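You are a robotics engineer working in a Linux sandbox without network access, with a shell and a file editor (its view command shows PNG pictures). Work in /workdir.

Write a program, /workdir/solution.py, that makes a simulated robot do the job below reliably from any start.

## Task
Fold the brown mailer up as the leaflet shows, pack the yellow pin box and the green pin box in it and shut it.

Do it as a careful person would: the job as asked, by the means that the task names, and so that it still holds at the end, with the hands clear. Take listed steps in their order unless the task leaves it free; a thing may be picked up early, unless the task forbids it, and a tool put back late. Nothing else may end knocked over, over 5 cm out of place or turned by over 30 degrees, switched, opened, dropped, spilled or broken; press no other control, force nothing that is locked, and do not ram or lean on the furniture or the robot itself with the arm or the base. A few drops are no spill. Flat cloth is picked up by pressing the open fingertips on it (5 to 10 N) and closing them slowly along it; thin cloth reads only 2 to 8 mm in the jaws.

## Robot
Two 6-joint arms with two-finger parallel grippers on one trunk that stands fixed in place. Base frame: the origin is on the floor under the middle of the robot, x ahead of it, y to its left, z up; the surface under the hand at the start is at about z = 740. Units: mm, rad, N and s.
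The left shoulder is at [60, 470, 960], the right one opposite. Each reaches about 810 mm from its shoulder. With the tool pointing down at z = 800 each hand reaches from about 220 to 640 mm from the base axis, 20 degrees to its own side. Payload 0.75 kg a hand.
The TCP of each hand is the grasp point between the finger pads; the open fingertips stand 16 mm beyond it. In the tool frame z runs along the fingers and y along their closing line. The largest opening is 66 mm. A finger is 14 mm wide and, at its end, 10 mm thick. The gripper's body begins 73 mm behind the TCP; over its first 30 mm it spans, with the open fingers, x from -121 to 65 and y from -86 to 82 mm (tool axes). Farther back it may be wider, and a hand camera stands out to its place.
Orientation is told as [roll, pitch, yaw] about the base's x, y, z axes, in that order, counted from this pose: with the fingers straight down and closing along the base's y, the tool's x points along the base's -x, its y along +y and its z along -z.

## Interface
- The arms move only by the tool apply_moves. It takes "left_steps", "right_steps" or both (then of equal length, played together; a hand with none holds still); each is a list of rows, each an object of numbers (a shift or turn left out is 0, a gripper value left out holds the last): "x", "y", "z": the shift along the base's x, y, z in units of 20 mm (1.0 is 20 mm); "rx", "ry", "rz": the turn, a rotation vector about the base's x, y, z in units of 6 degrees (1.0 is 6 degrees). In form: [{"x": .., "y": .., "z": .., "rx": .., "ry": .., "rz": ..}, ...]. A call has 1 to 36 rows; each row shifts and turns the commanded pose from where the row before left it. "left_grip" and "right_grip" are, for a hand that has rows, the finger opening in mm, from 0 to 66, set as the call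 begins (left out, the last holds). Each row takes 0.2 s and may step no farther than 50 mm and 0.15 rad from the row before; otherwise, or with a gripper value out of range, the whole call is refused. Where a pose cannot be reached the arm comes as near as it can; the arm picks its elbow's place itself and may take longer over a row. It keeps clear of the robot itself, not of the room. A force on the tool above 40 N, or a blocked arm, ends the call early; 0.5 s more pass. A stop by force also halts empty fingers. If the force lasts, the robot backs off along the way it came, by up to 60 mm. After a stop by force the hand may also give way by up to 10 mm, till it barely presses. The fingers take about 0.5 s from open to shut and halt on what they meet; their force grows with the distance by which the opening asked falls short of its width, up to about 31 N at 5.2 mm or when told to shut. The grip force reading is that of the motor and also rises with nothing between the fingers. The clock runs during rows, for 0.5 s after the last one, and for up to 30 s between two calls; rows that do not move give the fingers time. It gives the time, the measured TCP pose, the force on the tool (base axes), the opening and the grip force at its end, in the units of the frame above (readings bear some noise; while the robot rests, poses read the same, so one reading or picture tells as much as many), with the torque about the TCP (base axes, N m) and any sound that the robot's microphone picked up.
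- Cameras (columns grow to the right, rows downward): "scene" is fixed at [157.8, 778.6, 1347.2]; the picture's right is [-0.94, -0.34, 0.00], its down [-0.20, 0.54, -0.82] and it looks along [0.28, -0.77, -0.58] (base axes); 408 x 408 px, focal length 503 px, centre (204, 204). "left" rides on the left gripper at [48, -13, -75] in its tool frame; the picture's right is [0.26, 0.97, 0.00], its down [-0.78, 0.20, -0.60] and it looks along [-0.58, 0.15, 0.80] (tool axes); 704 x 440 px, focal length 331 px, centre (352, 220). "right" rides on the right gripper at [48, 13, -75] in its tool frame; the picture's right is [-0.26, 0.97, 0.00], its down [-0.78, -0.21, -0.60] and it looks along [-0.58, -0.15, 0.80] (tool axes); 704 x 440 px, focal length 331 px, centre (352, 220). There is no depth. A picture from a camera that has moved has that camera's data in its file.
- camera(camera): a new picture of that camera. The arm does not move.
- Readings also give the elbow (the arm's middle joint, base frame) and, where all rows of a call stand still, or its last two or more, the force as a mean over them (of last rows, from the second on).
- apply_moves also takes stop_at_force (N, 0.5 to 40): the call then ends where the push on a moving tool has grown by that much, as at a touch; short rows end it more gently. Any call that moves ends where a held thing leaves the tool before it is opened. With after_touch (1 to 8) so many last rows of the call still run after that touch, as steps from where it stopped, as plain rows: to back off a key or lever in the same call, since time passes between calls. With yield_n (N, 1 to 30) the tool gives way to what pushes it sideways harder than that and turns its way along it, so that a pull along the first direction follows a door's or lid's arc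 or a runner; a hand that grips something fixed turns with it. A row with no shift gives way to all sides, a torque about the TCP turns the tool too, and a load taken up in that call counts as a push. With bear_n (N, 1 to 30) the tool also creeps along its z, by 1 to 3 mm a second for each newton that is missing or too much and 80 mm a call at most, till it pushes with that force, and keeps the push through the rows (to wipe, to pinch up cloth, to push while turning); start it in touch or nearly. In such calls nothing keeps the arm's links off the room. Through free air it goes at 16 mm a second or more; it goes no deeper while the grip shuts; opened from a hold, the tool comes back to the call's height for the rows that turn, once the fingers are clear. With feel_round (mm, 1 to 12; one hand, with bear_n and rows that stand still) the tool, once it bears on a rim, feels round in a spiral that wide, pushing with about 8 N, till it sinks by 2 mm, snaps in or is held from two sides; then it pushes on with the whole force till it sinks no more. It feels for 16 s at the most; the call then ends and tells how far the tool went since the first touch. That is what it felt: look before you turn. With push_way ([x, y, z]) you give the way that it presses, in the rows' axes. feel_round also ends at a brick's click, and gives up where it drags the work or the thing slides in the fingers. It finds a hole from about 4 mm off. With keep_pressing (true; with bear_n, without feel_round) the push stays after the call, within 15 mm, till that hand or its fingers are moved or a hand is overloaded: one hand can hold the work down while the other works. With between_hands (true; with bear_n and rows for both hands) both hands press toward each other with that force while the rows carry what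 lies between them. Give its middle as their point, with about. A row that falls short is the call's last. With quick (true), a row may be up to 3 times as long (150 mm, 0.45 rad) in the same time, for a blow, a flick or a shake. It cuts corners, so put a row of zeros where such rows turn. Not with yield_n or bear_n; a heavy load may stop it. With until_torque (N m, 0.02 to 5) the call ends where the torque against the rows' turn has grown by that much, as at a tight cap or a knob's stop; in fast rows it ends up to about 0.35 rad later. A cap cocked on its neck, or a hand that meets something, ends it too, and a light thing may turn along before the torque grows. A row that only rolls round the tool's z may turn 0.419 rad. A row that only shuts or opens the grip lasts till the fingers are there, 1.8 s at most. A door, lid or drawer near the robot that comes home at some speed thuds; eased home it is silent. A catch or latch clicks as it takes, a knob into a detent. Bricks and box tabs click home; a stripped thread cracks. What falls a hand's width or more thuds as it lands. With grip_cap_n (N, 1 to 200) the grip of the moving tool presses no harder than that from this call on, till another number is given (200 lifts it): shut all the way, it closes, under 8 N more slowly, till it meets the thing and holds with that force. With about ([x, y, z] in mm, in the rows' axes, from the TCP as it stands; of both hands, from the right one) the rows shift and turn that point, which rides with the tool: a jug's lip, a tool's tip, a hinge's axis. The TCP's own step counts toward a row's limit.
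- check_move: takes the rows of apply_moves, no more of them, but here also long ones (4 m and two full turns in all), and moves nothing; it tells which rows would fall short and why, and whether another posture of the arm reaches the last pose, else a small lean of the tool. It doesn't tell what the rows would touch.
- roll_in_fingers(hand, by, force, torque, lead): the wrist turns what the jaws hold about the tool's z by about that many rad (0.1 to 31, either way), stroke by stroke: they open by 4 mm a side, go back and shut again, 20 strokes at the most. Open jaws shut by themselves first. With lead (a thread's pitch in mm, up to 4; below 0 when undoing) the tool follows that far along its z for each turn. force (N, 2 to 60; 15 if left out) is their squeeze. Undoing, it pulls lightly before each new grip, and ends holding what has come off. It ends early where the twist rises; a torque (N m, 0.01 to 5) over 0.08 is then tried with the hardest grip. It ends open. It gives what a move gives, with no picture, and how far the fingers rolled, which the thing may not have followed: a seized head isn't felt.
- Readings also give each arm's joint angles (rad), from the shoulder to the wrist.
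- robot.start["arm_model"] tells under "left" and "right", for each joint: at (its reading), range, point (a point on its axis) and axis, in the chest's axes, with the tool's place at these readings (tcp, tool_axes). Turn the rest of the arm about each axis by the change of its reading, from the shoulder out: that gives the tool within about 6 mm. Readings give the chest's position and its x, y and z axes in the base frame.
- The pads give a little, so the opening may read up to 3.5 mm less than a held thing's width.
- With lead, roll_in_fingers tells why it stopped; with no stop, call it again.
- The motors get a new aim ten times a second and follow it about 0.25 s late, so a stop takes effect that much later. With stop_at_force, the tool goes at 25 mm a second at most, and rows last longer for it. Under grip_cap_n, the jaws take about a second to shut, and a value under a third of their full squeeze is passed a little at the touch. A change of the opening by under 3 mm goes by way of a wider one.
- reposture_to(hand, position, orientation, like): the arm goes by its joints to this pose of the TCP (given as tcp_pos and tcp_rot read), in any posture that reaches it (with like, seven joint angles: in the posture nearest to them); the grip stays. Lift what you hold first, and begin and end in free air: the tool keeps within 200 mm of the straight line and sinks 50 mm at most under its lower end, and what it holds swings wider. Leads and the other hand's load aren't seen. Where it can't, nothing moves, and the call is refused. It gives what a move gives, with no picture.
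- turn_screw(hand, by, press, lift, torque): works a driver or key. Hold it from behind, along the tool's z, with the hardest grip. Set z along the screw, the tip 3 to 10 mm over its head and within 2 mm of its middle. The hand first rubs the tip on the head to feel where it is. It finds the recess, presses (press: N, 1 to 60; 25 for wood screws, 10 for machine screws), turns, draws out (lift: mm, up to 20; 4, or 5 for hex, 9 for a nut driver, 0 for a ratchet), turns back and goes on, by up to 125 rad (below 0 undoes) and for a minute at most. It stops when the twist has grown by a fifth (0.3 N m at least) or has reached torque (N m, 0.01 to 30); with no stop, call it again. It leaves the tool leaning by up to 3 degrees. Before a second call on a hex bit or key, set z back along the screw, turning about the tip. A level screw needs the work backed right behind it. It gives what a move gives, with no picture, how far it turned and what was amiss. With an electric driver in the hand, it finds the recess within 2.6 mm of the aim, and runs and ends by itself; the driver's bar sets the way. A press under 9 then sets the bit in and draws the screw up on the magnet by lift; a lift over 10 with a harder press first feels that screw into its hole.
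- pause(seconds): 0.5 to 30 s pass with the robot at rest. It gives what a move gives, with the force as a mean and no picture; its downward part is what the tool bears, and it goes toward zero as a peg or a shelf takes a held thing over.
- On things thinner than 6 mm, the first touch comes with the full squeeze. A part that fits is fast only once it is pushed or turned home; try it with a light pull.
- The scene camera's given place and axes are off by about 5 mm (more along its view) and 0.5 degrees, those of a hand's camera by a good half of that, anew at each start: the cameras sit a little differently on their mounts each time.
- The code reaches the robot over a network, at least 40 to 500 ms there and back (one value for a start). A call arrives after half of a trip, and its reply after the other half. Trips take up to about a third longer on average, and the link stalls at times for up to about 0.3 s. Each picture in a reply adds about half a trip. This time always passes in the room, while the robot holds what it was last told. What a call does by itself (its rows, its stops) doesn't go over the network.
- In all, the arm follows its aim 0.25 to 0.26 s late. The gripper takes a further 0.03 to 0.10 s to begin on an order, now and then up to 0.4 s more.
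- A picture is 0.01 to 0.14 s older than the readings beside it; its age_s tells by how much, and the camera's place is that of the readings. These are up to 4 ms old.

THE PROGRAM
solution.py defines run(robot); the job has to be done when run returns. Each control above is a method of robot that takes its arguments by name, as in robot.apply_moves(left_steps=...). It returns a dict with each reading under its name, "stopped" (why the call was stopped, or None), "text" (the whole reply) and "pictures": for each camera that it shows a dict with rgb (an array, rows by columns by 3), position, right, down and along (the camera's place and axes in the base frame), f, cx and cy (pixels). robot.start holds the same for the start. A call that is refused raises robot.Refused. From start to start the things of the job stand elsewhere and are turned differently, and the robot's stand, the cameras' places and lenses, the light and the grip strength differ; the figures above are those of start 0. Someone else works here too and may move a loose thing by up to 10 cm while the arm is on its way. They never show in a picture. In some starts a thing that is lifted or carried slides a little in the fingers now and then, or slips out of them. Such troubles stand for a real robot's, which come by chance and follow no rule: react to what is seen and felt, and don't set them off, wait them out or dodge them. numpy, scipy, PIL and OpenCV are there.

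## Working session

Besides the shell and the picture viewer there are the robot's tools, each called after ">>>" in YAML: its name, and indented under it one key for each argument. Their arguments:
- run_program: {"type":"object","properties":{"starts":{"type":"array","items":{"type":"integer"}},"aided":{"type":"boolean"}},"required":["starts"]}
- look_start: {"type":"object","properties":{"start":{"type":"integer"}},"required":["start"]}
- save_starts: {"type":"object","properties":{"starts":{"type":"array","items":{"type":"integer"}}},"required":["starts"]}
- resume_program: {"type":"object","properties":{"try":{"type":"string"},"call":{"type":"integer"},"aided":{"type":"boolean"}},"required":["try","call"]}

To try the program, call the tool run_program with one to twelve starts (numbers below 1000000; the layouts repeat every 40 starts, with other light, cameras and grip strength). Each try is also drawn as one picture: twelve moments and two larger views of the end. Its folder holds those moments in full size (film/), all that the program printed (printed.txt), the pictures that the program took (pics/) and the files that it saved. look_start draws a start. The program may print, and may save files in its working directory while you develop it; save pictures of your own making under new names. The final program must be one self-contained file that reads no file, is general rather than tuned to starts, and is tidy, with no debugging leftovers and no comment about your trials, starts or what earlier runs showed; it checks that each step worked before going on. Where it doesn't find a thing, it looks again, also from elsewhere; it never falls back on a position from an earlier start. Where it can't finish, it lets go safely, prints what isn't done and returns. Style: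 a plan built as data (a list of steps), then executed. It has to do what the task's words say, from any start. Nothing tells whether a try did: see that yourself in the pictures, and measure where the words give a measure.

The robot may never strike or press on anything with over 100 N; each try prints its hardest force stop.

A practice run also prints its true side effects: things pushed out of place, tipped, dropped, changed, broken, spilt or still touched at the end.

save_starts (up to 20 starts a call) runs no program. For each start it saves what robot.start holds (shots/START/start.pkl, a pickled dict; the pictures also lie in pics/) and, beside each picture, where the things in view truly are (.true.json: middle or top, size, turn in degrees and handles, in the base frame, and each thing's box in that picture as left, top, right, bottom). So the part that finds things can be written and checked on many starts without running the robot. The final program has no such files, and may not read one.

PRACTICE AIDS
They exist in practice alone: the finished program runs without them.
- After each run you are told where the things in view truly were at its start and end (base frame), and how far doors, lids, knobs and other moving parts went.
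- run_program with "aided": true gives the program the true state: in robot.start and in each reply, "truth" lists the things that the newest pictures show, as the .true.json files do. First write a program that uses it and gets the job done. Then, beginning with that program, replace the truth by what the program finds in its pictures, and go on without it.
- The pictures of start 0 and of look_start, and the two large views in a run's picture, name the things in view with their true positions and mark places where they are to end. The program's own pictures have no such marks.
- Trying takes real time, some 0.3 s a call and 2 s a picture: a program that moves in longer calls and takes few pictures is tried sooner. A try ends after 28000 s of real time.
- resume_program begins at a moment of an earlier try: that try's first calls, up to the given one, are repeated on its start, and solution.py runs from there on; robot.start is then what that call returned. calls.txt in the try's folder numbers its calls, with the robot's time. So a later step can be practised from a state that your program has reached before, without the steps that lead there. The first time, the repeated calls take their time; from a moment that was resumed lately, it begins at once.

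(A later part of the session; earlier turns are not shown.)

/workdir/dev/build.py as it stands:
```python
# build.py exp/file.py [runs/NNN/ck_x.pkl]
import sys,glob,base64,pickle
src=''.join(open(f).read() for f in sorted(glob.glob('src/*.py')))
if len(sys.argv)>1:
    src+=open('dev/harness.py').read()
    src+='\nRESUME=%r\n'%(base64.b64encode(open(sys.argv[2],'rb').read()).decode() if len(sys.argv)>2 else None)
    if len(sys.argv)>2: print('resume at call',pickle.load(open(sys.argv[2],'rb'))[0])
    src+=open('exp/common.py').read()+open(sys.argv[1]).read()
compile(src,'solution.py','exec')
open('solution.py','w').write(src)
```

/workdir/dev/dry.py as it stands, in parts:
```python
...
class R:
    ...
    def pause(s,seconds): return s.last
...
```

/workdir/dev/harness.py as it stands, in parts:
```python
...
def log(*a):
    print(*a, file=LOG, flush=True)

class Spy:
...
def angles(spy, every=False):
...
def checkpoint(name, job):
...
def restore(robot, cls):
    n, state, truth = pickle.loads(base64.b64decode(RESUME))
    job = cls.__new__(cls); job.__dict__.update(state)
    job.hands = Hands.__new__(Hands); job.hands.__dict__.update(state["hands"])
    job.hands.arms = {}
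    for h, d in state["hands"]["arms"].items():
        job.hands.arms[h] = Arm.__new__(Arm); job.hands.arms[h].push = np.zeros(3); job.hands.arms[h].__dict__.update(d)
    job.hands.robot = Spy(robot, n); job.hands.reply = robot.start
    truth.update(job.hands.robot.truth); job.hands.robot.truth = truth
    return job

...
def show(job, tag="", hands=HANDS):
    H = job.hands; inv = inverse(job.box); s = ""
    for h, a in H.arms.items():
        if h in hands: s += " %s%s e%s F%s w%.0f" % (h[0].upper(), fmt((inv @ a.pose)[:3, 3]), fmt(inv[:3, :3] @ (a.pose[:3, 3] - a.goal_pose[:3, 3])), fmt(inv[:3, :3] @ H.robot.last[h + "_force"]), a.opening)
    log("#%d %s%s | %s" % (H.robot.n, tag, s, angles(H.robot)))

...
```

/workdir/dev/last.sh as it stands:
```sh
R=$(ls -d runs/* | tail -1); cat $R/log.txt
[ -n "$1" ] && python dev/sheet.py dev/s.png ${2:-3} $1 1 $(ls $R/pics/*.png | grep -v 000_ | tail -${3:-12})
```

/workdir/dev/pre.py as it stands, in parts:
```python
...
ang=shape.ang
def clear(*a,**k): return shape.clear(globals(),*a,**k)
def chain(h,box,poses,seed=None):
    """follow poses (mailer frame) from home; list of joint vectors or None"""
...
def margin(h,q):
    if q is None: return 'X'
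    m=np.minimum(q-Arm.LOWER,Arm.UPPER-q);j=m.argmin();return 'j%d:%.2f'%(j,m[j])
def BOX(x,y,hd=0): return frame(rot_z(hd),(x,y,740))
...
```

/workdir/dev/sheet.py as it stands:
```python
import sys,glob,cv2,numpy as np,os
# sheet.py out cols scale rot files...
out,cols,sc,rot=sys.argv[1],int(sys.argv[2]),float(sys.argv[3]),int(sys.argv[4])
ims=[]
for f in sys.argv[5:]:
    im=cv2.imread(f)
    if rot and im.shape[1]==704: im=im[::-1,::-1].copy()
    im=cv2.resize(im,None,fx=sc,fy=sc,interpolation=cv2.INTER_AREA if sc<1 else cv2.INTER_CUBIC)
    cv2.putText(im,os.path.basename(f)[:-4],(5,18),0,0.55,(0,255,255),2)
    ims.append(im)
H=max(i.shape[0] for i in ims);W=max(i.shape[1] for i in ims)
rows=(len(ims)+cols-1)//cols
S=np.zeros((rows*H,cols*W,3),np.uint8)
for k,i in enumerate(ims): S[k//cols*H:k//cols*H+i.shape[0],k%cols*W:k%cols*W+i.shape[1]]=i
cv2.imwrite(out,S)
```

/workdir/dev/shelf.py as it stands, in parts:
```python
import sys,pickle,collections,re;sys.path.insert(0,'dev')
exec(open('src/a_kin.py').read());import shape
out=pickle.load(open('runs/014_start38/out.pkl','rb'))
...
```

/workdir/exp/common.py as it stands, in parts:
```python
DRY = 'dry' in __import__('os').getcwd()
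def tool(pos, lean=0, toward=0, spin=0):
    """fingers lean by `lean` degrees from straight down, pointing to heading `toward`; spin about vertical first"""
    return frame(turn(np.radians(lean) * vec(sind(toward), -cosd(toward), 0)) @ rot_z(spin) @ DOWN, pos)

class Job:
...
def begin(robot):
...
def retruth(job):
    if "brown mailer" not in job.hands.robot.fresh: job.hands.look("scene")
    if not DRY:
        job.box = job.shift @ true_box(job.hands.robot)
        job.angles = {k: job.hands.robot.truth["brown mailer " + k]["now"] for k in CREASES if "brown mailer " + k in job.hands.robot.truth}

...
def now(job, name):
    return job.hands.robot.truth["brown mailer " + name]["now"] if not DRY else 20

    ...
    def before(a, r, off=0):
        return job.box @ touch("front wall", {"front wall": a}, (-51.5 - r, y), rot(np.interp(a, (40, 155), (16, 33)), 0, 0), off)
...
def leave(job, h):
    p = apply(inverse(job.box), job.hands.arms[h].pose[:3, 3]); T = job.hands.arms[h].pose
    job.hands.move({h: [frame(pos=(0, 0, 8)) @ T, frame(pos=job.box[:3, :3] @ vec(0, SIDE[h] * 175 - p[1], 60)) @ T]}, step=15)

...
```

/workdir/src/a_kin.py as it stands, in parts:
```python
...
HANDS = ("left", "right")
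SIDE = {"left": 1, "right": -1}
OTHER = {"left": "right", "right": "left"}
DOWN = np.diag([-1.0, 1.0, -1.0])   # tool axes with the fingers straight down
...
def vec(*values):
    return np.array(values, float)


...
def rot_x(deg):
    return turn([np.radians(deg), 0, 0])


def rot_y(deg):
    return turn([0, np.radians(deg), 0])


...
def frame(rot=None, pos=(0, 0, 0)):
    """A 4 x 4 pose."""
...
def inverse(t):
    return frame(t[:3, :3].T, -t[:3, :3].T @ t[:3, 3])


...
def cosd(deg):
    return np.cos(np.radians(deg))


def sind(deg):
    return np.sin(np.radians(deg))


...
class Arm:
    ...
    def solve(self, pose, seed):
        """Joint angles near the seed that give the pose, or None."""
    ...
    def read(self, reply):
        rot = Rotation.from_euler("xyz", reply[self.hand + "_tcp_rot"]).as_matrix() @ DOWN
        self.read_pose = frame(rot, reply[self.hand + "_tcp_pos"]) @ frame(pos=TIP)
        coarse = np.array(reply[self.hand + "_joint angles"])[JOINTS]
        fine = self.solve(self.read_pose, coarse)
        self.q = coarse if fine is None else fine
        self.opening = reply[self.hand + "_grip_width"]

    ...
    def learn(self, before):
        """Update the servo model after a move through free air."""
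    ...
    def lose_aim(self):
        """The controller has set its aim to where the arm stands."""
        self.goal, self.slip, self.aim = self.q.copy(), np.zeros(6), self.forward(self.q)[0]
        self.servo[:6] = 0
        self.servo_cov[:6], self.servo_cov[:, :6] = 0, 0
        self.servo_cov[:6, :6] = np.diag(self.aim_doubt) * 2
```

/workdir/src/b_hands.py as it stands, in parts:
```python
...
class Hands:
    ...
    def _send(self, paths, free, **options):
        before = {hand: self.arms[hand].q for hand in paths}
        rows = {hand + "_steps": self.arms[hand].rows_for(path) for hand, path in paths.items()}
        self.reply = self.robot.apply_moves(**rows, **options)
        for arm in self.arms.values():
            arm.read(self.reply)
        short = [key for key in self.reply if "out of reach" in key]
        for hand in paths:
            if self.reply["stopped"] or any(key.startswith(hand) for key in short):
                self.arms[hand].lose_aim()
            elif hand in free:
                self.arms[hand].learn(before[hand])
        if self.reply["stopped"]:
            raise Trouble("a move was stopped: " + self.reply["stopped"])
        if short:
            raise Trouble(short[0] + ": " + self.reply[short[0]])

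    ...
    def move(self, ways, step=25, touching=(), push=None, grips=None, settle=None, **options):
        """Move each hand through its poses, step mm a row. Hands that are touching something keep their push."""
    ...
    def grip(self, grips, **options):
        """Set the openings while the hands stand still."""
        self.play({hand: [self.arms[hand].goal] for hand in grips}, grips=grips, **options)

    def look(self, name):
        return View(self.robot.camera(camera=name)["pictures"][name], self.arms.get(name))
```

```bash
cd /workdir && cat >> exp/common.py <<'E'

def side_wait(job, h, x=-30, y=215, z=90):
    return job.box @ tool((x, SIDE[h] * y, z), 30, -90 * SIDE[h], -90 * SIDE[h])

def wall_x(a, z): return 51.5 + z * cosd(a) / sind(a)

def hold_front(job, h):
    H = job.hands; g = SIDE[h]
    P = lambda x, z: job.box @ tool((x, g * (40 + (z - 38) * .5), z), 30, -90 * g, -90 * g)
    x = -wall_x(now(job, "front wall") if not DRY else 90, 50)
    H.move({h: P(x, 85)}, grips={h: 34}); H.move({h: P(x, 62)}, step=12); H.move({h: P(-51.5, 38)}, step=8, settle=1.5)
    H.grip({h: 0}); H.look(h); show(job, "hold")

def unhold(job, h):
    H = job.hands; g = SIDE[h]
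    H.grip({h: 24}); H.move({h: [job.box @ tool((-51.5, g * 66, 90), 30, -90 * g, -90 * g), side_wait(job, h)]})

def ear(job, h, e, hold=2):
    H = job.hands; g = SIDE[h]; w = 44
    wall = "back wall" if e > 0 else "front wall"
    job.angles = {k: v for k, v in job.angles.items() if not k.startswith(h) or "ear" not in k}
    lean, z = (64, 30) if e > 0 else (30, 28)
    x0 = wall_x(now(job, wall) if not DRY else 85, 33)
    P = lambda xa, y, dz=0: job.box @ tool((e * (xa + w / 2), g * y, z + dz), lean, -90 * g, -90 * g)     # xa: inner face of the finger that goes inside
    H.move({h: [P(x0 + 38, 175, 25)]}, grips={h: w})
    H.move({h: [P(x0 + 38, 116)]}, step=15)
    H.move({h: [P(x0, 114), P(x0 - 20, 106), P(x0 - 25, 92)]}, step=8); show(job, "ear", [h])
    H.move({h: [P(x0 - 22, 74)]}, step=8); show(job, "ear", [h])
    H.move({h: P(51.5 - w / 2, 72)}, grips={h: 0}, touching=[h]); H.robot.pause(seconds=hold); H.look(OTHER[h]); show(job, "pinch", [h])
    H.move({h: P(51.5 - w / 2, 72)}, grips={h: w}, touching=[h])
    H.move({h: [P(x0 - 22, 100, 5), P(x0 - 22, 165, 35)]}, step=15); H.look(h); show(job, "eared", [h])

def flap_tool(job, g, corner, w, out, back, x=0):
    """corner: (y, z) of the inner finger's inner corner"""
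    R = rot_x(-g * out) @ rot_y(-back) @ DOWN
    return job.box @ frame(R, vec(x, g * corner[0], corner[1]) + w / 2 * g * R[:, 1])

def side_wall(job, h):
    H = job.hands; g = SIDE[h]; o = OTHER[h]
    job.angles = {k: v for k, v in job.angles.items() if not k.startswith(h) or "wall" not in k}
    P = lambda *a, **k: flap_tool(job, g, *a, **k)
    held = H.arms[o].goal_pose
    tilt = job.box @ frame(pos=(0, -g * 93, 0)) @ frame(rot_x(g * 7)) @ frame(pos=(0, g * 93, 2)) @ inverse(job.box)
    H.move({h: P((245, 50), 0, 42, 0)}, grips={h: 0})
    H.move({o: tilt @ held, h: P((232, 13), 0, 42, 0)}, step=8); H.look(h); show(job, "tilt")
    H.move({h: [P((205, 13), 0, 42, 0), P((185, 25), 0, 42, 0), P((172, 45), 0, 42, 0)]}, step=8); show(job, "scoop")
    H.move({o: held}, step=4); show(job, "flat")
    H.move({h: [P((150, 72), 0, 40, 15), P((120, 88), 0, 35, 30)]}, step=10); show(job, "S2", [h])
    H.move({h: [P((100, 88), 44, 32, 35), P((75, 84), 44, 30, 35)]}, step=10, grips={h: 44}); show(job, "S3", [h])
    H.move({h: [P((58, 66), 44, 25, 35), P((57, 50), 44, 18, 35)]}, step=8); show(job, "S4", [h])
    H.move({h: P((66, 33), 32, 8, 35)}, step=6, grips={h: 32}); show(job, "S5", [h])
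    H.move({h: P((77, 26), 20, 0, 35)}, step=4, grips={h: 20}); show(job, "S6", [h])
    H.move({h: P((84.7, 26), 10, 0, 35)}, step=4, grips={h: 0}, touching=[h]); H.robot.pause(seconds=1); show(job, "S7", [h]); log(H.reply["text"][-200:])
    H.grip({h: 26}); H.move({h: [P((77, 75), 26, 0, 35, x=-20), P((200, 100), 26, 20, 20)]}, step=15); H.look(o); show(job, "side", [h])
E
cat > exp/e12.py <<'E'
def main(robot):
    job, H = begin(robot)
    retruth(job); leave(job, "left")
    H.move({"left": side_wait(job, "left"), "right": job.box @ tool((-70, -60, 110), 20, 90, 0)}); H.move({"right": side_wait(job, "right", y=120, z=120)}); retruth(job); show(job)
    hold_front(job, "right"); retruth(job)
    ear(job, "left", 1); ear(job, "left", -1); H.move({"left": side_wait(job, "left")}); checkpoint("ears", job)
    side_wall(job, "left"); checkpoint("side", job)
E
python dev/build.py exp/e12.py runs/043_start38/ck_front.pkl && python dev/dry.py 38
```

```text
resume at call 132
TROUBLE the left hand cannot reach a place that it needs side_wall(job, "left"); checkpoint("side", job)
dry ok, time 49
```

```bash
cd /workdir && tail -4 /tmp/dry/log.txt | cut -c1-150; cat > /tmp/t1.py <<'E'
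exec(open('dev/pre.py').read())
def ft(g, corner, w, out, back, x=0):
    R = rot_x(-g * out) @ rot_y(-back) @ DOWN
    return frame(R, vec(x, g * corner[0], corner[1]) + w / 2 * g * R[:, 1])
for bx in (BOX(419,-9,2),):
  for h in HANDS:
    g=SIDE[h]
    P=[tool((-30,g*215,90),30,-90*g,-90*g)]+[ft(g,*a) for a in [((245,50),0,42,0),((232,13),0,42,0),((172,45),0,42,0),((150,72),0,40,15),((120,88),0,35,30),((75,84),44,30,35),((57,50),44,18,35),((84.7,26),10,0,35)]]
    for q,T in zip(chain(h,bx,P),P): print(h,margin(h,q),q,clear(h,T,20,ang(F=90,B=90),10))
E
python /tmp/t1.py
```

```text
#165 tilt L(0,232,13) e(0,0,0) F(-1,0,-0) w0 R(-52,-45,46) e(0,0,0) F(0,0,-1) w0 | ?rfe=-23 ?rw=3 ?M=(343,13,741)/-92/0
#166 scoop L(0,172,45) e(0,0,0) F(-1,0,-0) w0 R(-52,-45,46) e(0,0,0) F(0,0,-1) w0 | ?rfe=-23 ?rw=3 M=(343,13,741)/-92/0
#167 flat L(0,172,45) e(0,0,0) F(-1,0,-0) w0 R(-52,-40,38) e(0,0,0) F(0,0,-1) w0 | ?rfe=-23 ?rw=3 M=(343,13,741)/-92/0
TROUBLE the left hand cannot reach a place that it needs
left j1:0.89 [ 0.46  0.29  2.07  0.79  0.67 -1.68] {}
left j1:0.70 [ 0.26  0.48  2.08  1.2   0.76 -0.69] {}
left j1:0.59 [ 0.29  0.59  2.05  1.31  0.72 -0.8 ] {}
left j1:0.64 [ 0.44  0.54  1.96  1.25  0.68 -0.57] {}
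left j1:0.77 [ 0.59  0.41  2.09  1.62  0.36 -0.78] {}
left X None {}
left X None {}
left j1:0.58 [ 0.99  0.6   1.8   1.95 -0.39 -0.96] {}
left j1:0.47 [ 1.04  0.71  1.63  2.25 -0.7  -1.4 ] {'F': 2, 'lfe': 5}
right j1:0.86 [ 0.39  0.32  2.02  0.75  0.76 -1.77] {}
right j1:0.66 [ 0.19  0.52  1.98  1.07  0.85 -0.67] {}
right j1:0.55 [ 0.23  0.63  1.96  1.16  0.8  -0.77] {}
right j1:0.61 [ 0.38  0.57  1.91  1.15  0.76 -0.57] {}
right j1:0.76 [ 0.51  0.42  2.07  1.48  0.45 -0.75] {}
right X None {}
right X None {}
right X None {}
right X None {'F': 2, 'rfe': 5}
```

```bash
cd /workdir && cat > dev/flap.py <<'E'
# quasi-static cross-section of a side flap pushed by the two fingers
import numpy as np,cv2
from scipy.optimize import minimize
L=[55,7,52.9];R=np.radians
def joints(t):
    a=np.cumsum(R(t));return np.vstack([[93.2,1.5],[93.2,1.5]+np.cumsum(np.c_[np.cos(a),np.sin(a)]*np.array(L)[:,None],0)]),a
def finger(c,w,lam,side):
    u=np.array([np.cos(R(lam)),-np.sin(R(lam))]);v=np.array([np.sin(R(lam)),np.cos(R(lam))])
    return np.array([c+u*side*(w/2+y)+v*s for y,s in((0,0),(9.5,0),(9.5,17),(22,50),(26,70),(0,70))])
def polydist(p,P):
    e=np.roll(P,-1,0)-P;s=np.clip(((p-P)*e).sum(1)/(e*e).sum(1),0,1);d=p-P-s[:,None]*e;n=np.hypot(*d.T);k=n.argmin()
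    inside=cv2.pointPolygonTest(P.astype('f4'),(float(p[0]),float(p[1])),False)>0
    return (-n[k] if inside else n[k]),d[k]/max(n[k],1e-9)*(-1 if inside else 1)
def contacts(t,F):
    J,a=joints(t);out=[]
    for f,P in enumerate(F):
        for i in range(3):
            d,n=polydist(J[i+1],P)
            if d<6: out.append((i,L[i],J[i+1],n,d-1.5,f))
            e=np.array([np.cos(a[i]),np.sin(a[i])]);n=np.array([-e[1],e[0]])
            for c in P[:2]:
                s,h=(c-J[i])@e,(c-J[i])@n
                if 0<s<L[i] and -6<h<1: out.append((i,s,J[i]+s*e,n,-h-1.5,f))
    return out
def run(path,mu,err=(0,0),t0=(8,0,0),draw=None):
    t=np.array(t0,float);rest=np.zeros(3);k=1.5;old=None;log=[];path=np.array(path,float)
    for a,b in zip(path,path[1:]):
        n=int(abs(b-a).max()/.8)+1
        for s in np.arange(1,n+1)/n:
            y,z,w,lam=a+(b-a)*s;F=[finger(np.array([y,z])+err,w,lam,g) for g in(-1,1)]
            if old is None: old=F
            N={}
            for it in range(3):
                C=contacts(t,F);J,_=joints(t)
                if it==0: tprev=t.copy()
                rows=[]
                for i,sv,p,n_,d,f in C:
                    jac=np.array([R(1)*np.array([-(p-J[j])[1],(p-J[j])[0]])*(j<=i) for j in range(3)]).T
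                    tg=np.array([-n_[1],n_[0]]);rows.append((n_@jac,d,tg@jac,tg@(jac@(t-tprev)-(F[f][0]-old[f][0]))))
                x=np.zeros(3)
                for _ in range(25):
                    g=k*(t+x-rest)*R(1);Hs=np.eye(3)*k*R(1)*1.0;g+=.03*R(1)*x*50;Hs+=np.eye(3)*1.5*R(1)
                    for j,lim in((0,91),(1,100),(2,100)):
                        if t[j]+x[j]>lim: g[j]+=t[j]+x[j]-lim;Hs[j,j]+=1
                    for nj,d,tj,sl in rows:
                        pen=-(d+nj@x)
                        if pen>0:
                            g-=10*pen*nj;Hs+=10*np.outer(nj,nj);u=sl+tj@x;c=mu*min(10*pen,3)/np.hypot(u,.08);g+=c*u*tj;Hs+=c*np.outer(tj,tj)
                    x-=np.clip(np.linalg.solve(Hs,g),-2,2)*.6
                t=t+x
            lim=np.maximum(20,abs(t)/2);rest=np.clip(rest,t-lim,t+lim);old=F
        log.append(t.round())
        if draw is not None:
            im=np.full((300,420,3),255,'u1');px=lambda P:(np.c_[(P[:,0]-10)*2,290-P[:,1]*2]).astype('i4')
            cv2.polylines(im,[px(np.vstack([[0,1.5],joints(t)[0]]))],False,(30,90,160),5)
            for P in F: cv2.polylines(im,[px(P)],True,(0,0,0),1)
            draw.append(im)
    return log
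E
cat > /tmp/t2.py <<'E'
import sys;sys.path.insert(0,'dev');from flap import *
def show(path,mus=(.15,.5),errs=((0,0),(4,3),(-4,-3),(4,-3),(-4,3))):
    for mu in mus:
        for e in errs: print(mu,e,' '.join('%d,%d,%d'%tuple(t) for t in run(path,mu,e)))
pre=[(232,13,0,42),(205,13,0,42),(185,25,0,42),(172,45,0,42),(150,72,0,25),(120,88,0,10)]
show(pre+[(120,88,56,10),(97,82,56,10),(88,60,56,10),(86,42,56,5),(86,42,38,5),(87,28,38,0),(87,28,22,0),(89.7,26,22,0),(89.7,26,10,0)])
E
time python /tmp/t2.py
```

```text
0.15 (0, 0) 0,0,0 0,0,0 0,0,0 0,0,0 0,0,0 0,0,0 0,0,0 0,0,0 0,0,0 0,0,0 0,0,0 0,0,0 0,0,0 0,0,0
0.15 (4, 3) 0,0,0 0,0,0 0,0,0 0,0,0 0,0,0 0,0,0 0,0,0 0,0,0 0,0,0 0,0,0 0,0,0 0,0,0 0,0,0 0,0,0
0.15 (-4, -3) 0,0,0 0,0,0 0,0,0 0,0,0 0,0,0 0,0,0 0,0,0 0,0,0 0,0,0 0,0,0 0,0,0 0,0,0 0,0,0 0,0,0
0.15 (4, -3) 0,0,0 0,0,0 0,0,0 0,0,0 0,0,0 0,0,0 0,0,0 0,0,0 0,0,0 0,0,0 0,0,0 0,0,0 0,0,0 0,0,0
0.15 (-4, 3) 0,0,0 0,0,0 0,0,0 0,0,0 0,0,0 0,0,0 0,0,0 0,0,0 0,0,0 0,0,0 0,0,0 0,0,0 0,0,0 0,0,0
0.5 (0, 0) 0,0,0 0,0,0 0,0,0 0,0,0 0,0,0 0,0,0 0,0,0 0,0,0 0,0,0 0,0,0 0,0,0 0,0,0 0,0,0 0,0,0
0.5 (4, 3) 0,0,0 0,0,0 0,0,0 0,0,0 0,0,0 0,0,0 0,0,0 0,0,0 0,0,0 0,0,0 0,0,0 0,0,0 0,0,0 0,0,0
0.5 (-4, -3) 0,0,0 0,0,0 0,0,0 0,0,0 0,0,0 0,0,0 0,0,0 0,0,0 0,0,0 0,0,0 0,0,0 0,0,0 0,0,0 0,0,0
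0.5 (4, -3) 0,0,0 0,0,0 0,0,0 0,0,0 0,0,0 0,0,0 0,0,0 0,0,0 0,0,0 0,0,0 0,0,0 0,0,0 0,0,0 0,0,0
0.5 (-4, 3) 0,0,0 0,0,0 0,0,0 0,0,0 0,0,0 0,0,0 0,0,0 0,0,0 0,0,0 0,0,0 0,0,0 0,0,0 0,0,0 0,0,0
real	0m27.579s
user	0m27.511s
sys	0m0.201s
```

```bash
cd /workdir && sed -i 's/t=np.array(t0,float);rest=np.zeros(3)/t=np.array(t0,float);rest=t.copy()/; s/t0=(8,0,0)/t0=(13,0,0)/' dev/flap.py && time python /tmp/t2.py
```

```text
0.15 (0, 0) 14,0,0 24,6,5 31,10,9 50,12,10 70,14,12 83,19,16 79,47,21 67,56,51 68,66,61 78,67,63 78,77,72 86,81,80 84,85,80 90,88,91
0.15 (4, 3) 13,0,0 23,5,5 30,10,8 49,11,9 67,15,12 80,19,16 77,45,20 65,55,50 64,66,61 74,67,63 74,78,72 82,82,81 79,86,81 86,90,94
0.15 (-4, -3) 14,1,1 25,7,6 32,11,9 52,12,10 74,14,11 86,19,16 81,48,23 72,56,51 72,65,62 82,67,64 82,76,71 91,80,79 88,84,79 95,87,88
0.15 (4, -3) 13,0,0 22,5,4 30,9,8 46,13,12 68,13,11 83,18,15 90,32,18 69,57,51 64,70,64 73,70,67 74,80,75 82,83,84 79,87,84 86,90,93
0.15 (-4, 3) 16,1,1 26,7,6 33,11,10 54,11,9 72,15,13 83,21,17 52,31,13 59,43,8 55,33,14 59,34,15 61,25,8 73,17,8 67,25,8 76,4,8
0.5 (0, 0) 14,0,0 23,6,6 32,10,9 51,12,10 71,13,11 85,17,14 91,31,17 88,52,35 74,67,59 78,66,64 78,79,70 86,78,83 84,85,80 90,85,94
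0.5 (4, 3) 13,0,0 22,6,5 31,9,8 49,11,9 68,14,11 81,18,15 91,26,17 85,51,34 75,67,57 74,66,64 74,80,70 82,79,84 79,86,80 86,86,97
0.5 (-4, -3) 14,1,1 24,7,6 33,10,9 52,12,10 74,13,10 88,17,14 91,37,18 89,53,40 73,68,60 82,66,65 82,78,69 91,78,81 88,84,78 95,84,91
0.5 (4, -3) 13,0,0 21,5,5 30,9,8 47,12,11 69,13,10 84,16,13 91,31,17 89,55,36 71,70,61 73,69,68 74,82,73 82,81,86 79,88,83 86,88,96
0.5 (-4, 3) 16,1,1 25,8,7 34,11,9 55,10,8 73,14,12 85,19,16 90,33,18 85,50,37 76,64,56 82,63,60 82,76,66 91,75,79 88,83,76 94,83,93
real	0m36.632s
user	0m36.627s
sys	0m0.161s
```

```bash
cd /workdir && cat > /tmp/t1.py <<'E'
exec(open('dev/pre.py').read())
for bx in (BOX(419,-9,2),BOX(400,0,0)):
  for h in HANDS:
    g=SIDE[h]
    P=[tool((-30,g*215,90),30,-90*g,-90*g)]+[tool((-15,g*y,z),l,-90*g,-s*g) for y,z,l,s in [(240,50,48,80),(228,11,48,80),(172,45,45,90),(150,72,25,125),(120,88,10,170),(100,78,10,180),(91,58,10,180),(89.7,26,0,180)]]
    print(h,[margin(h,q) for q in chain(h,bx,P)],[clear(h,T,20,ang(F=90,B=90),10) for T in P])
    print(h,[margin(h,chain(h,bx,P[:5]+[tool((-20,g*95,60),l,-90*g,-180*g)])[-1]) for l in (10,15,20,25)])
E
python /tmp/t1.py
```

```text
left ['j1:0.89', 'j1:0.69', 'j1:0.56', 'j1:0.65', 'j1:0.73', 'j1:0.64', 'j1:0.58', 'j1:0.53', 'j1:0.39'] [{}, {}, {}, {}, {}, {}, {}, {'lw^': 0}, {'L^': 8, 'lw^': 0}]
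left ['j1:0.55', 'j5:0.52', 'j5:0.39', 'j5:0.23']
right ['j1:0.86', 'j1:0.65', 'j1:0.53', 'j1:0.62', 'j1:0.72', 'j5:0.62', 'j5:0.48', 'j5:0.49', 'j1:0.42'] [{}, {}, {}, {}, {}, {}, {}, {'rw^': 0}, {'L^': 8, 'rw^': 0}]
right ['j5:0.49', 'j5:0.38', 'j5:0.25', 'j5:0.10']
left ['j1:0.91', 'j5:0.69', 'j5:0.57', 'j1:0.67', 'j1:0.76', 'j1:0.69', 'j5:0.57', 'j1:0.58', 'j1:0.44'] [{}, {}, {}, {}, {}, {}, {}, {'lw^': 0}, {'L^': 8, 'lw^': 0}]
left ['j5:0.58', 'j5:0.47', 'j5:0.33', 'j5:0.17']
right ['j1:0.91', 'j5:0.70', 'j5:0.57', 'j1:0.67', 'j1:0.76', 'j1:0.69', 'j5:0.57', 'j1:0.57', 'j1:0.44'] [{}, {}, {}, {}, {}, {}, {}, {'rw^': 0}, {'L^': 8, 'rw^': 0}]
right ['j5:0.58', 'j5:0.47', 'j5:0.33', 'j5:0.17']
```

```bash
cd /workdir && python - <<'E'
s=open('exp/common.py').read()
s=s[:s.index('def flap_tool')]+'''def side_wall(job, h):
    H = job.hands; g = SIDE[h]; o = OTHER[h]
    job.angles = {k: v for k, v in job.angles.items() if not k.startswith(h) or "wall" not in k}
    P = lambda y, z, lean, spin=180, x=-22: job.box @ tool((x, g * y, z), lean, -90 * g, -spin * g)
    held = H.arms[o].goal_pose
    tilt = job.box @ frame(pos=(0, -g * 93, 0)) @ frame(rot_x(g * 7)) @ frame(pos=(0, g * 93, 2)) @ inverse(job.box)
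    H.move({h: P(240, 50, 48, 90)}, grips={h: 0})
    H.move({o: tilt @ held, h: P(230, 11, 48, 90)}, step=8); H.look(h); show(job, "tilt")
    H.move({h: [P(203, 11, 48, 90), P(183, 25, 48, 90), P(170, 45, 45, 90)]}, step=8); show(job, "scoop")
    H.move({o: held}, step=4); show(job, "flat")
    H.move({h: [P(150, 70, 25, 125), P(122, 85, 12, 170)]}, step=10); show(job, "S2", [h])
    H.move({h: [P(122, 85, 12), P(100, 78, 12)]}, step=8, grips={h: 56}); show(job, "S3", [h])
    H.move({h: [P(91, 58, 12), P(88, 42, 5)]}, step=6); H.look(h); show(job, "S4", [h])
    H.move({h: P(88, 28, 0)}, step=5, grips={h: 38}); show(job, "S5", [h])
    H.move({h: P(89.7, 26, 0)}, step=4, grips={h: 22}); H.look(h); show(job, "S6", [h])
    H.move({h: P(89.7, 26, 0)}, step=4, grips={h: 0}, touching=[h]); H.robot.pause(seconds=1); show(job, "S7", [h]); log(H.reply["text"][-200:])
    H.grip({h: 26}); H.move({h: P(89.7, 75, 0)}, step=15); H.look(h); show(job, "side", [h])
    H.move({h: side_wait(job, h)}); H.look(o); show(job, "side", [h])
'''
open('exp/common.py','w').write(s)
E
python dev/build.py exp/e12.py runs/043_start38/ck_front.pkl && python dev/dry.py 38
```

```text
resume at call 132
dry ok, time 63
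WARN {'hands': -11} H.grip({h: 26}); H.move({h: P(89.7, 75, 0)}, step=15); H.look(h); show
WARN {'hands': -8} H.move({h: side_wait(job, h)}); H.look(o); show(job, "side", [h])
```

```bash
cd /workdir && python - <<'E'
s=open('exp/common.py').read()
s=s.replace('P = lambda x, z: job.box @ tool((x, g * (40 + (z - 38) * .5), z), 30, -90 * g, -90 * g)','P = lambda x, z: job.box @ tool((x, g * (48 + (z - 38) * .4), z), 35, -90 * g, -90 * g)')
s=s.replace('tool((-51.5, g * 66, 90), 30,','tool((-51.5, g * 70, 90), 35,')
open('exp/common.py','w').write(s)
E
python dev/build.py exp/e12.py runs/043_start38/ck_front.pkl && python dev/dry.py 38
```

```text
resume at call 132
dry ok, time 63
```

>>> resume_program:
  try: "runs/043_start38"
  call: 132
  aided: true

```text
start 38: the program ran to its end; ended at 378 s after 51 calls; force stops 1, the hardest at 40 N; side effects: pin mailer front is still touched; picture: runs/044_start38/film.png
truly, at the start (base frame, mm): brown mailer middle [343.0, 13.0, 741.0], turned -92.0 degrees; yellow pin box middle [388.0, 283.0, 748.0], turned -130.0 degrees; brown mailer inside top [347.0, 12.0, 743.0], turned -92.0 degrees; green pin box middle [416.0, -288.0, 748.0], turned 139.0 degrees; brown mailer left outer wall middle [347.0, 133.0, 741.0], turned to -0.0 degrees (shut 90.0, open 0.0); brown mailer left wall top middle [348.0, 164.0, 741.0], turned to -0.0 degrees (shut 90.0, open 0.0); brown mailer left front ear middle [269.0, 127.0, 741.0], turned to -0.0 degrees (shut 90.0, open 0.0); brown mailer left inner wall middle [349.0, 194.0, 741.0], turned to -0.0 degrees (shut 90.0, open 0.0); brown mailer left back ear middle [424.0, 123.0, 741.0], turned to 0.0 degrees (shut 90.0, open 0.0); brown mailer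 front wall middle [265.0, 15.0, 741.0], turned to 0.0 degrees (shut 90.0, open 0.0); brown mailer back wall middle [423.0, 10.0, 741.0], turned to -0.0 degrees (shut 90.0, open 0.0); brown mailer left lid wing middle [503.0, 110.0, 741.0], turned to 0.0 degrees (shut 90.0, open 0.0); brown mailer right wall top middle [339.0, -139.0, 741.0], turned to -0.0 degrees (shut 90.0, open 0.0); brown mailer right outer wall middle [340.0, -108.0, 741.0], turned to -0.0 degrees (shut 90.0, open 0.0); brown mailer right inner wall middle [338.0, -169.0, 741.0], turned to -0.0 degrees (shut 90.0, open 0.0); brown mailer right back ear middle [418.0, -102.0, 741.0], turned to 0.0 degrees (shut 90.0, open 0.0)
truly, at the end (base frame, mm): brown mailer middle [433.0, -14.0, 741.0], turned -85.0 degrees; yellow pin box middle [388.0, 283.0, 748.0], turned -130.0 degrees; brown mailer inside top [437.0, -13.0, 743.0], turned -85.0 degrees; brown mailer front wall middle [382.0, -19.0, 769.0], turned to 90.1 degrees (shut 90.0, open 0.0); brown mailer right front ear middle [390.0, -130.0, 768.0], turned to -6.5 degrees (shut 90.0, open 0.0); brown mailer right outer wall middle [444.0, -134.0, 742.0], turned to 0.7 degrees (shut 90.0, open 0.0); brown mailer back wall middle [488.0, -9.0, 769.0], turned to 81.9 degrees (shut 90.0, open 0.0); brown mailer right wall top middle [447.0, -165.0, 742.0], turned to 0.5 degrees (shut 90.0, open 0.0); brown mailer left inner wall middle [416.0, 167.0, 743.0], turned to 0.0 degrees (shut 90.0, open 0.0); brown mailer right back ear middle [503.0, -120.0, 767.0], turned to -10.7 degrees (shut 90.0, open 0.0); brown mailer lid middle [500.0, -7.0, 845.0], turned to -0.7 degrees (shut 90.0, open 0.0); brown mailer right lid wing middle [510.0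, -109.0, 846.0], turned to -3.5 degrees (shut 90.0, open 0.0); brown mailer left wall top middle [419.0, 137.0, 742.0], turned to 0.1 degrees (shut 90.0, open 0.0); brown mailer left lid wing middle [490.0, 94.0, 846.0], turned to 1.0 degrees (shut 90.0, open 0.0); brown mailer left front ear middle [369.0, 93.0, 768.0], turned to -5.7 degrees (shut 90.0, open 0.0); brown mailer right inner wall middle [450.0, -195.0, 743.0], turned to -0.0 degrees (shut 90.0, open 0.0)
truly, parts that move: brown mailer left outer wall turns from 90 (shut) to 0 (open) degrees: -0 at the start, -0 to 0.9 on the way, 0.8 at the end; brown mailer left wall top turns from 90 (shut) to 0 (open) degrees: -0 at the start, -0 to 0.1 on the way, 0.1 at the end; brown mailer left front ear turns from 90 (shut) to 0 (open) degrees: -0 at the start, -14.2 to 0.6 on the way, -5.7 at the end; brown mailer left inner wall turns from 90 (shut) to 0 (open) degrees: -0 at the start, -0 to -0 on the way, 0 at the end; brown mailer left back ear turns from 90 (shut) to 0 (open) degrees: 0 at the start, -10.8 to 0 on the way, -10.8 at the end; brown mailer front wall turns from 90 (shut) to 0 (open) degrees: 0 at the start, 0 to 140.8 on the way, 90.1 at the end; brown mailer back wall turns from 90 (shut) to 0 (open) degrees: -0 at the start, -0 to 98.1 on the way, 81.9 at the end; brown mailer left lid wing turns from 90 (shut) to 0 (open) degrees: 0 at the start, -0.5 to 13.7 on the way, 1 at the end
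```

```bash
cd /workdir && sh dev/last.sh 0.6 3 12
```

```text
#135  L(-17,207,123) e(17,-9,33) F(11,-5,-5) w4 R(-37,-115,135) e(-8,4,15) F(-15,-7,0) w0 | ?F=79 ?B=78 lfe=-8 rfe=-7 lbe=-11 rbe=-11 rw=3 M=(433,-9,742)/-84/0
#143 hold L(-17,207,124) e(16,-9,34) F(5,-3,-4) w4 R(-55,-45,51) e(-3,3,13) F(-5,-2,5) w2 | F=88 B=77 lfe=-8 rfe=-7 ?lbe=-11 rbe=-11 ?rw=3 M=(434,-12,742)/-85/0
#146 ear L(84,91,61) e(28,-1,31) F(-8,13,5) w43 | F=90 B=95 lfe=-8 rfe=-7 lbe=-11 rbe=-11 lw=3 ?rw=3 M=(437,-16,742)/-88/0
#147 ear L(94,80,66) e(35,6,36) F(-7,16,6) w43 | F=90 B=94 L=-4 lfe=-8 rfe=-7 lbe=-11 rbe=-11 ro=2 lw=10 ?rw=3 M=(443,-21,744)/-92/2
#150 pinch L(81,72,63) e(29,0,33) F(14,0,-10) w0 | F=89 B=93 L=-1 lfe=-8 rfe=-7 lbe=-10 rbe=-11 ro=1 lw=9 ?rw=3 M=(445,-25,744)/-94/1
#153 eared L(76,156,98) e(17,-9,33) F(13,-6,-10) w44 | F=90 B=87 ?lfe=-8 rfe=-6 lbe=-11 rbe=-11 lw=1 rw=-4 M=(429,-12,743)/-84/1
#156 ear L(-34,84,59) e(15,-8,31) F(-10,10,4) w44 | F=90 B=86 lfe=-6 rfe=-6 lbe=-11 ?rbe=-11 lw=1 ?rw=-4 M=(432,-14,742)/-85/0
#157 ear L(-33,67,62) e(19,-7,34) F(-9,11,8) w44 | F=90 B=85 lfe=-6 rfe=-6 lbe=-11 ?rbe=-11 lw=1 ?rw=-4 M=(433,-15,742)/-86/0
#160 pinch L(-36,64,58) e(15,-8,30) F(-9,8,3) w0 | F=90 B=84 lfe=-6 rfe=-6 lbe=-11 rbe=-11 lw=1 ?rw=-4 M=(434,-17,741)/-86/0
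#163 eared L(-38,155,94) e(14,-10,31) F(12,-9,-6) w44 | F=90 B=83 lfe=-6 rfe=-6 lbe=-11 rbe=-11 lw=1 ?rw=-4 M=(430,-12,741)/-83/0
== checkpoint ears call 164 time 343.2
#167 tilt L(-8,220,40) e(14,-10,29) F(-8,4,6) w0 R(-59,-51,52) e(-8,1,7) F(3,5,3) w3 | F=90 B=83 lfe=-6 rfe=-6 lbe=-11 rbe=-11 ?ro=2 lw=1 ?rw=-4 M=(427,-20,746)/-84/3
#168 scoop L(-6,161,74) e(16,-9,29) F(-2,1,-10) w0 R(-60,-51,52) e(-8,0,7) F(2,2,3) w3 | F=90 B=83 lfe=-6 rfe=-6 lbe=-11 rbe=-11 ?ro=2 lw=1 ?rw=-4 M=(426,-20,746)/-84/3
#169 flat L(-6,161,74) e(16,-9,29) F(-1,0,-8) w0 R(-55,-45,50) e(-4,1,12) F(-11,-9,7) w3 | F=90 B=82 lfe=-6 rfe=-6 lbe=-11 rbe=-11 ?ro=2 lw=1 ?rw=-4 M=(431,-15,741)/-84/0
#170 S2 L(-9,117,111) e(13,-5,26) F(-14,13,-0) w0 | F=90 B=82 lfe=-6 rfe=-6 lbe=-11 rbe=-11 ?ro=2 lw=1 ?rw=-4 M=(432,-15,741)/-84/0
#171 S3 L(-9,94,102) e(13,-6,24) F(-15,15,0) w56 | F=90 B=82 lfe=-6 rfe=-6 lbe=-11 rbe=-11 ?ro=2 lw=1 ?rw=-4 M=(432,-15,741)/-84/0
#173 S4 L(-10,82,67) e(12,-6,25) F(-13,15,1) w56 | F=90 B=82 lfe=-6 rfe=-6 ?lbe=-11 rbe=-11 lw=1 ?rw=-4 M=(432,-14,741)/-85/0
#174 S5 L(-11,83,52) e(11,-5,24) F(4,-4,5) w38 | F=90 B=82 lfe=-6 rfe=-6 ?lbe=-11 rbe=-11 lw=1 ?rw=-4 M=(433,-14,741)/-85/0
#176 S6 L(-10,82,52) e(12,-8,26) F(16,-18,-4) w22 | F=90 B=82 lfe=-6 rfe=-6 ?lbe=-11 rbe=-11 lw=1 ?rw=-4 M=(433,-14,741)/-85/0
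#178 S7 L(-11,82,51) e(11,-8,25) F(9,-9,-5) w0 | F=90 B=82 lfe=-6 rfe=-6 ?lbe=-11 rbe=-11 lw=1 ?rw=-4 M=(433,-14,741)/-85/0
joints allow a turn about the tool's z of: [0.698, -5.236]
chest position: [0.2, 0.0, 959.8]
chest axes: [[1.0, 0.0, 0.0001], [0.0, 1.0, 0.0], [-0.0001, 0.0, 1.0]]
stops so far: 1, the hardest at 40 N
#181 side L(-11,84,98) e(11,-6,23) F(15,-17,-4) w26 | F=90 B=82 lfe=-6 rfe=-6 ?lbe=-11 rbe=-11 lw=1 ?rw=-4 M=(433,-14,741)/-85/0
#183 side L(-20,207,113) e(10,-8,23) F(13,-6,-4) w26 | F=90 B=82 lfe=-6 rfe=-6 ?lbe=-11 rbe=-11 ?rw=-4 M=(433,-14,741)/-85/0
== checkpoint side call 183 time 377.6
```

```bash
cd /workdir && grep -n -i "stop" runs/044_start38/calls.txt | head; sed -n '1,3p;108,136p' runs/044_start38/calls.txt | cut -c1-160; echo; sed -n '108,136p' runs/043_start38/calls.txt | cut -c1-100
```

```text
1 1.7 s apply_moves
2 1.9 s camera
3 2.3 s camera
108 220.4 s apply_moves
109 222.0 s apply_moves
110 223.4 s apply_moves
111 225.2 s apply_moves
112 227.0 s apply_moves
113 228.6 s apply_moves
114 229.8 s apply_moves
115 231.2 s apply_moves
116 232.2 s apply_moves
117 234.8 s apply_moves
118 236.6 s apply_moves
119 238.2 s apply_moves
120 239.5 s apply_moves
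121 240.9 s apply_moves
122 241.8 s apply_moves
123 243.5 s pause
124 243.7 s camera
125 250.6 s pause
126 250.8 s camera
127 261.7 s pause
128 261.8 s camera
129 277.6 s pause
130 277.8 s camera
131 280.9 s apply_moves
132 281.1 s camera
133 283.8 s apply_moves
134 287.8 s apply_moves
135 291.6 s apply_moves
136 293.0 s apply_moves

108 220.6 s apply_moves
109 222.1 s apply_moves
110 223.5 s apply_moves
111 225.3 s apply_moves
112 227.1 s apply_moves
113 228.7 s apply_moves
114 229.9 s apply_moves
115 231.4 s apply_moves
116 232.4 s apply_moves
117 235.0 s apply_moves
118 236.8 s apply_moves
119 238.6 s apply_moves
120 239.9 s apply_moves
121 241.3 s apply_moves
122 242.2 s apply_moves
123 244.0 s pause
124 244.2 s camera
125 251.1 s pause
126 251.3 s camera
127 262.2 s pause
128 262.4 s camera
129 278.3 s pause
130 278.5 s camera
131 281.6 s apply_moves
132 281.9 s camera
```

```bash
cd /workdir && python - <<'E'
s=open('src/b_hands.py').read()
s=s.replace('''        for hand in paths:
            if self.reply["stopped"] or any(key.startswith(hand) for key in short):
                self.arms[hand].lose_aim()
            elif hand in free:
                self.arms[hand].learn(before[hand])''','''        for hand, arm in self.arms.items():
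            if self.reply["stopped"] or any(key.startswith(hand) for key in short):
                arm.lose_aim()
            elif hand in free:
                arm.learn(before[hand])''')
open('src/b_hands.py','w').write(s)
s=open('src/a_kin.py').read()
s=s.replace("self.servo_cov[:6, :6] = np.diag(self.aim_doubt) * 2","self.servo_cov[:6, :6] = np.diag(self.aim_doubt) * 20")
open('src/a_kin.py','w').write(s)
s=open('dev/harness.py').read()
s=s.replace("    job.hands.robot = Spy(robot, n)","    for a in job.hands.arms.values(): a.read(robot.start); a.servo_cov[:6, :6] += np.diag(a.aim_doubt) * 20\n    job.hands.robot = Spy(robot, n)")
open('dev/harness.py','w').write(s)
E
sed -i 's/retruth(job); leave(job, "left")/retruth(job); show(job); leave(job, "left"); up(job, "right", 20); show(job)/' exp/e12.py
python dev/build.py exp/e12.py runs/043_start38/ck_front.pkl && python dev/dry.py 38
```

```text
resume at call 132
dry ok, time 64
```

>>> resume_program:
  try: "runs/043_start38"
  call: 132
  aided: true

```text
start 38: the program ran to its end; ended at 363 s after 50 calls; force stops 0; side effects: pin mailer front is still touched; picture: runs/045_start38/film.png
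truly, at the start (base frame, mm): brown mailer middle [343.0, 13.0, 741.0], turned -92.0 degrees; yellow pin box middle [388.0, 283.0, 748.0], turned -130.0 degrees; brown mailer inside top [347.0, 12.0, 743.0], turned -92.0 degrees; green pin box middle [416.0, -288.0, 748.0], turned 139.0 degrees; brown mailer left outer wall middle [347.0, 133.0, 741.0], turned to -0.0 degrees (shut 90.0, open 0.0); brown mailer left wall top middle [348.0, 164.0, 741.0], turned to -0.0 degrees (shut 90.0, open 0.0); brown mailer left front ear middle [269.0, 127.0, 741.0], turned to -0.0 degrees (shut 90.0, open 0.0); brown mailer left inner wall middle [349.0, 194.0, 741.0], turned to -0.0 degrees (shut 90.0, open 0.0); brown mailer left back ear middle [424.0, 123.0, 741.0], turned to 0.0 degrees (shut 90.0, open 0.0); brown mailer front wall middle [265.0, 15.0, 741.0], turned to 0.0 degrees (shut 90.0, open 0.0); brown mailer back wall middle [423.0, 10.0, 741.0], turned to -0.0 degrees (shut 90.0, open 0.0); brown mailer left lid wing middle [503.0, 110.0, 741.0], turned to 0.0 degrees (shut 90.0, open 0.0); brown mailer right wall top middle [339.0, -139.0, 741.0], turned to -0.0 degrees (shut 90.0, open 0.0); brown mailer right outer wall middle [340.0, -108.0, 741.0], turned to -0.0 degrees (shut 90.0, open 0.0); brown mailer right inner wall middle [338.0, -169.0, 741.0], turned to -0.0 degrees (shut 90.0, open 0.0); brown mailer right back ear middle [418.0, -102.0, 741.0], turned to 0.0 degrees (shut 90.0, open 0.0)
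truly, at the end (base frame, mm): brown mailer middle [439.0, -6.0, 746.0], turned -84.0 degrees; yellow pin box middle [388.0, 283.0, 748.0], turned -130.0 degrees; brown mailer inside top [443.0, -6.0, 747.0], turned -84.0 degrees; brown mailer front wall middle [387.0, -13.0, 773.0], turned to 89.1 degrees (shut 90.0, open 0.0); brown mailer right front ear middle [397.0, -124.0, 767.0], turned to -6.5 degrees (shut 90.0, open 0.0); brown mailer left inner wall middle [421.0, 163.0, 778.0], turned to 0.3 degrees (shut 90.0, open 0.0); brown mailer right outer wall middle [452.0, -126.0, 741.0], turned to 2.7 degrees (shut 90.0, open 0.0); brown mailer left wall top middle [423.0, 144.0, 756.0], turned to 45.7 degrees (shut 90.0, open 0.0); brown mailer right wall top middle [455.0, -157.0, 742.0], turned to 1.0 degrees (shut 90.0, open 0.0); brown mailer back wall middle [500.0, -1.0, 772.0], turned to 70.5 degrees (shut 90.0, open 0.0); brown mailer right back ear middle [514.0, -112.0, 764.0], turned to -8.1 degrees (shut 90.0, open 0.0); brown mailer left outer wall middle [426.0, 114.0, 752.0], turned to 0.4 degrees (shut 90.0, open 0.0); brown mailer right inner wall middle [458.0, -187.0, 742.0], turned to 0.3 degrees (shut 90.0, open 0.0); brown mailer left front ear middle [400.0, 79.0, 776.0], turned to 90.4 degrees (shut 90.0, open 0.0); brown mailer lid middle [526.0, -1.0, 844.0], turned to -0.9 degrees (shut 90.0, open 0.0); brown mailer left lid wing middle [516.0, 100.0, 850.0], turned to -0.4 degrees (shut 90.0, open 0.0)
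truly, parts that move: brown mailer left outer wall turns from 90 (shut) to 0 (open) degrees: -0 at the start, -2.2 to 7.7 on the way, 0.4 at the end; brown mailer left wall top turns from 90 (shut) to 0 (open) degrees: -0 at the start, -0 to 45.7 on the way, 45.7 at the end; brown mailer left front ear turns from 90 (shut) to 0 (open) degrees: -0 at the start, -8.5 to 172 on the way, 90.4 at the end; brown mailer left inner wall turns from 90 (shut) to 0 (open) degrees: -0 at the start, -0 to 14.5 on the way, 0.3 at the end; brown mailer left back ear turns from 90 (shut) to 0 (open) degrees: 0 at the start, -10.7 to 24.4 on the way, 8.8 at the end; brown mailer front wall turns from 90 (shut) to 0 (open) degrees: 0 at the start, 0 to 95.1 on the way, 89.1 at the end; brown mailer back wall turns from 90 (shut) to 0 (open) degrees: -0 at the start, -0 to 100.4 on the way, 70.5 at the end; brown mailer left lid wing turns from 90 (shut) to 0 (open) degrees: 0 at the start, -0.4 to 0 on the way, -0.4 at the end
```

```bash
cd /workdir && sh dev/last.sh 0.6 3 12
```

```text
#132  L(5,80,9) e(9,2,0) F(1,0,-0) w4 R(-101,41,89) e(-7,7,18) F(0,-2,-9) w0 | F=79 B=78 lfe=-8 ?rfe=-23 lbe=-11 rbe=-11 rw=3 M=(432,-8,741)/-83/0
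#134  L(24,164,101) e(19,-11,33) F(13,-7,-8) w4 R(-106,49,131) e(-5,7,21) F(0,-1,-8) w0 | F=79 B=78 lfe=-8 ?rfe=-23 lbe=-11 rbe=-11 rw=3 M=(433,-9,741)/-84/0
#136  L(-34,217,91) e(-1,1,1) F(8,-4,-6) w4 R(-31,-123,118) e(-2,-3,-2) F(-14,-7,1) w0 | F=79 B=78 lfe=-8 ?rfe=-23 lbe=-11 rbe=-11 rw=3 M=(433,-9,741)/-84/0
#142 hold L(-34,217,92) e(-1,1,2) F(6,-3,-6) w4 R(-52,-49,38) e(-1,-1,0) F(-15,-9,6) w3 | F=90 B=77 lfe=-8 rfe=-7 lbe=-11 rbe=-11 ?rw=3 M=(433,-10,742)/-84/0
#145 ear L(74,108,32) e(18,16,2) F(-3,15,8) w43 | F=92 B=96 lfe=-8 rfe=-7 lbe=24 rbe=-11 ?rw=3 M=(435,-12,742)/-84/0
#146 ear L(82,95,30) e(23,21,0) F(-8,23,9) w43 | F=93 B=96 lfe=-8 rfe=-7 lbe=24 rbe=-11 ?rw=3 M=(437,-15,741)/-86/0
#149 pinch L(63,77,32) e(12,5,2) F(16,-3,-12) w0 | F=92 B=98 L=-2 lfe=-8 rfe=-7 lbe=23 rbe=-11 ?rw=3 M=(435,-12,742)/-84/1
#152 eared L(60,164,64) e(1,-1,-1) F(12,-6,-10) w44 | F=90 B=87 L=-1 ?lfe=-8 rfe=-7 lbe=9 rbe=-11 lt=1 ?rw=3 M=(432,-8,742)/-83/0
#155 ear L(-48,93,27) e(0,1,-1) F(-10,13,4) w44 | F=90 B=85 ?L=-1 lfe=94 rfe=-6 lbe=9 rbe=-11 lt=1 ?rw=3 M=(440,-13,741)/-85/0
#156 ear L(-51,74,27) e(1,0,-1) F(-9,13,3) w44 | F=90 B=85 lfe=143 rfe=-6 lbe=9 rbe=-11 lt=1 ?rw=3 M=(440,-13,741)/-85/0
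#159 pinch L(-50,74,27) e(2,2,-1) F(-8,14,7) w5 | F=91 B=84 lfe=172 rfe=-6 lbe=9 rbe=-11 lt=1 ?rw=3 M=(435,-10,741)/-84/0
#162 eared L(-53,162,63) e(-1,-3,0) F(11,-9,-8) w44 | F=91 B=84 lfe=98 rfe=-6 lbe=9 rbe=-11 lt=1 rw=-4 M=(435,-10,741)/-84/0
== checkpoint ears call 163 time 333.4
#166 tilt L(-21,230,12) e(1,0,1) F(-9,4,8) w0 R(-51,-53,45) e(1,-1,-0) F(14,11,-9) w2 | F=90 B=84 lfe=98 rfe=-7 ?lbe=9 rbe=-11 lt=1 ro=5 ?rw=-4 M=(434,-10,754)/-84/7
#167 scoop L(-17,173,47) e(5,3,2) F(-2,7,-8) w0 R(-49,-57,45) e(2,-4,-1) F(9,5,-8) w2 | F=89 B=83 lfe=98 rfe=-7 ?lbe=9 rbe=-11 lo=4 lt=20 li=14 ro=5 ?rw=-4 M=(437,-15,753)/-84/6
#168 flat L(-17,172,47) e(5,2,2) F(-2,4,-8) w0 R(-46,-50,41) e(6,-3,3) F(-11,-12,8) w2 | F=91 B=62 lfe=98 rfe=-7 ?lbe=9 rbe=-8 lo=8 lt=32 li=12 ro=4 ?rw=-4 M=(440,-9,750)/-85/5
#169 S2 L(-23,122,86) e(-1,0,1) F(-12,13,1) w0 | F=89 B=70 lfe=98 rfe=-7 ?lbe=9 rbe=-8 lt=46 ro=4 ?rw=-4 M=(438,-7,748)/-84/4
#170 S3 L(-23,100,78) e(-1,0,0) F(-12,14,1) w56 | F=89 B=70 lfe=98 rfe=-7 ?lbe=9 rbe=-8 lt=46 ro=4 ?rw=-4 M=(439,-6,748)/-84/4
#172 S4 L(-22,88,41) e(0,0,-1) F(-13,16,2) w56 | F=89 B=70 lfe=98 rfe=-7 ?lbe=9 rbe=-8 lt=46 ro=4 ?rw=-4 M=(439,-6,748)/-84/4
#173 S5 L(-23,88,28) e(-1,0,-0) F(-14,16,3) w38 | F=89 B=70 lfe=98 rfe=-7 ?lbe=9 rbe=-8 lt=46 ro=4 ?rw=-4 M=(439,-6,747)/-84/4
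#175 S6 L(-23,88,28) e(-1,-2,2) F(11,-15,-5) w22 | F=89 B=70 lfe=98 rfe=-7 ?lbe=9 rbe=-8 lt=46 ro=4 ?rw=-4 M=(439,-6,747)/-84/3
#177 S7 L(-22,91,27) e(0,1,1) F(6,-8,0) w4 | F=89 B=70 lfe=90 rfe=-7 ?lbe=9 rbe=-8 lt=46 ro=3 ?rw=-4 M=(439,-6,746)/-84/3
]
left joints allow a turn about the tool's z of: [0.698, -5.236]
chest position: [0.3, 0.0, 959.8]
chest axes: [[1.0, 0.0, 0.0], [0.0, 1.0, 0.0], [0.0, 0.0, 1.0]]
stops so far: 1, the hardest at 40 N
#180 side L(-21,88,77) e(1,-1,2) F(0,1,-8) w26 | F=89 B=70 lfe=90 rfe=-6 ?lbe=9 rbe=-8 lt=46 ro=3 ?rw=-4 M=(439,-6,746)/-84/3
#182 side L(-29,215,89) e(1,0,-1) F(12,-7,-5) w26 | F=89 B=70 lfe=90 rfe=-6 ?lbe=9 rbe=-8 lt=46 ro=3 ?rw=-4 M=(439,-6,746)/-84/3
== checkpoint side call 182 time 362.6
```

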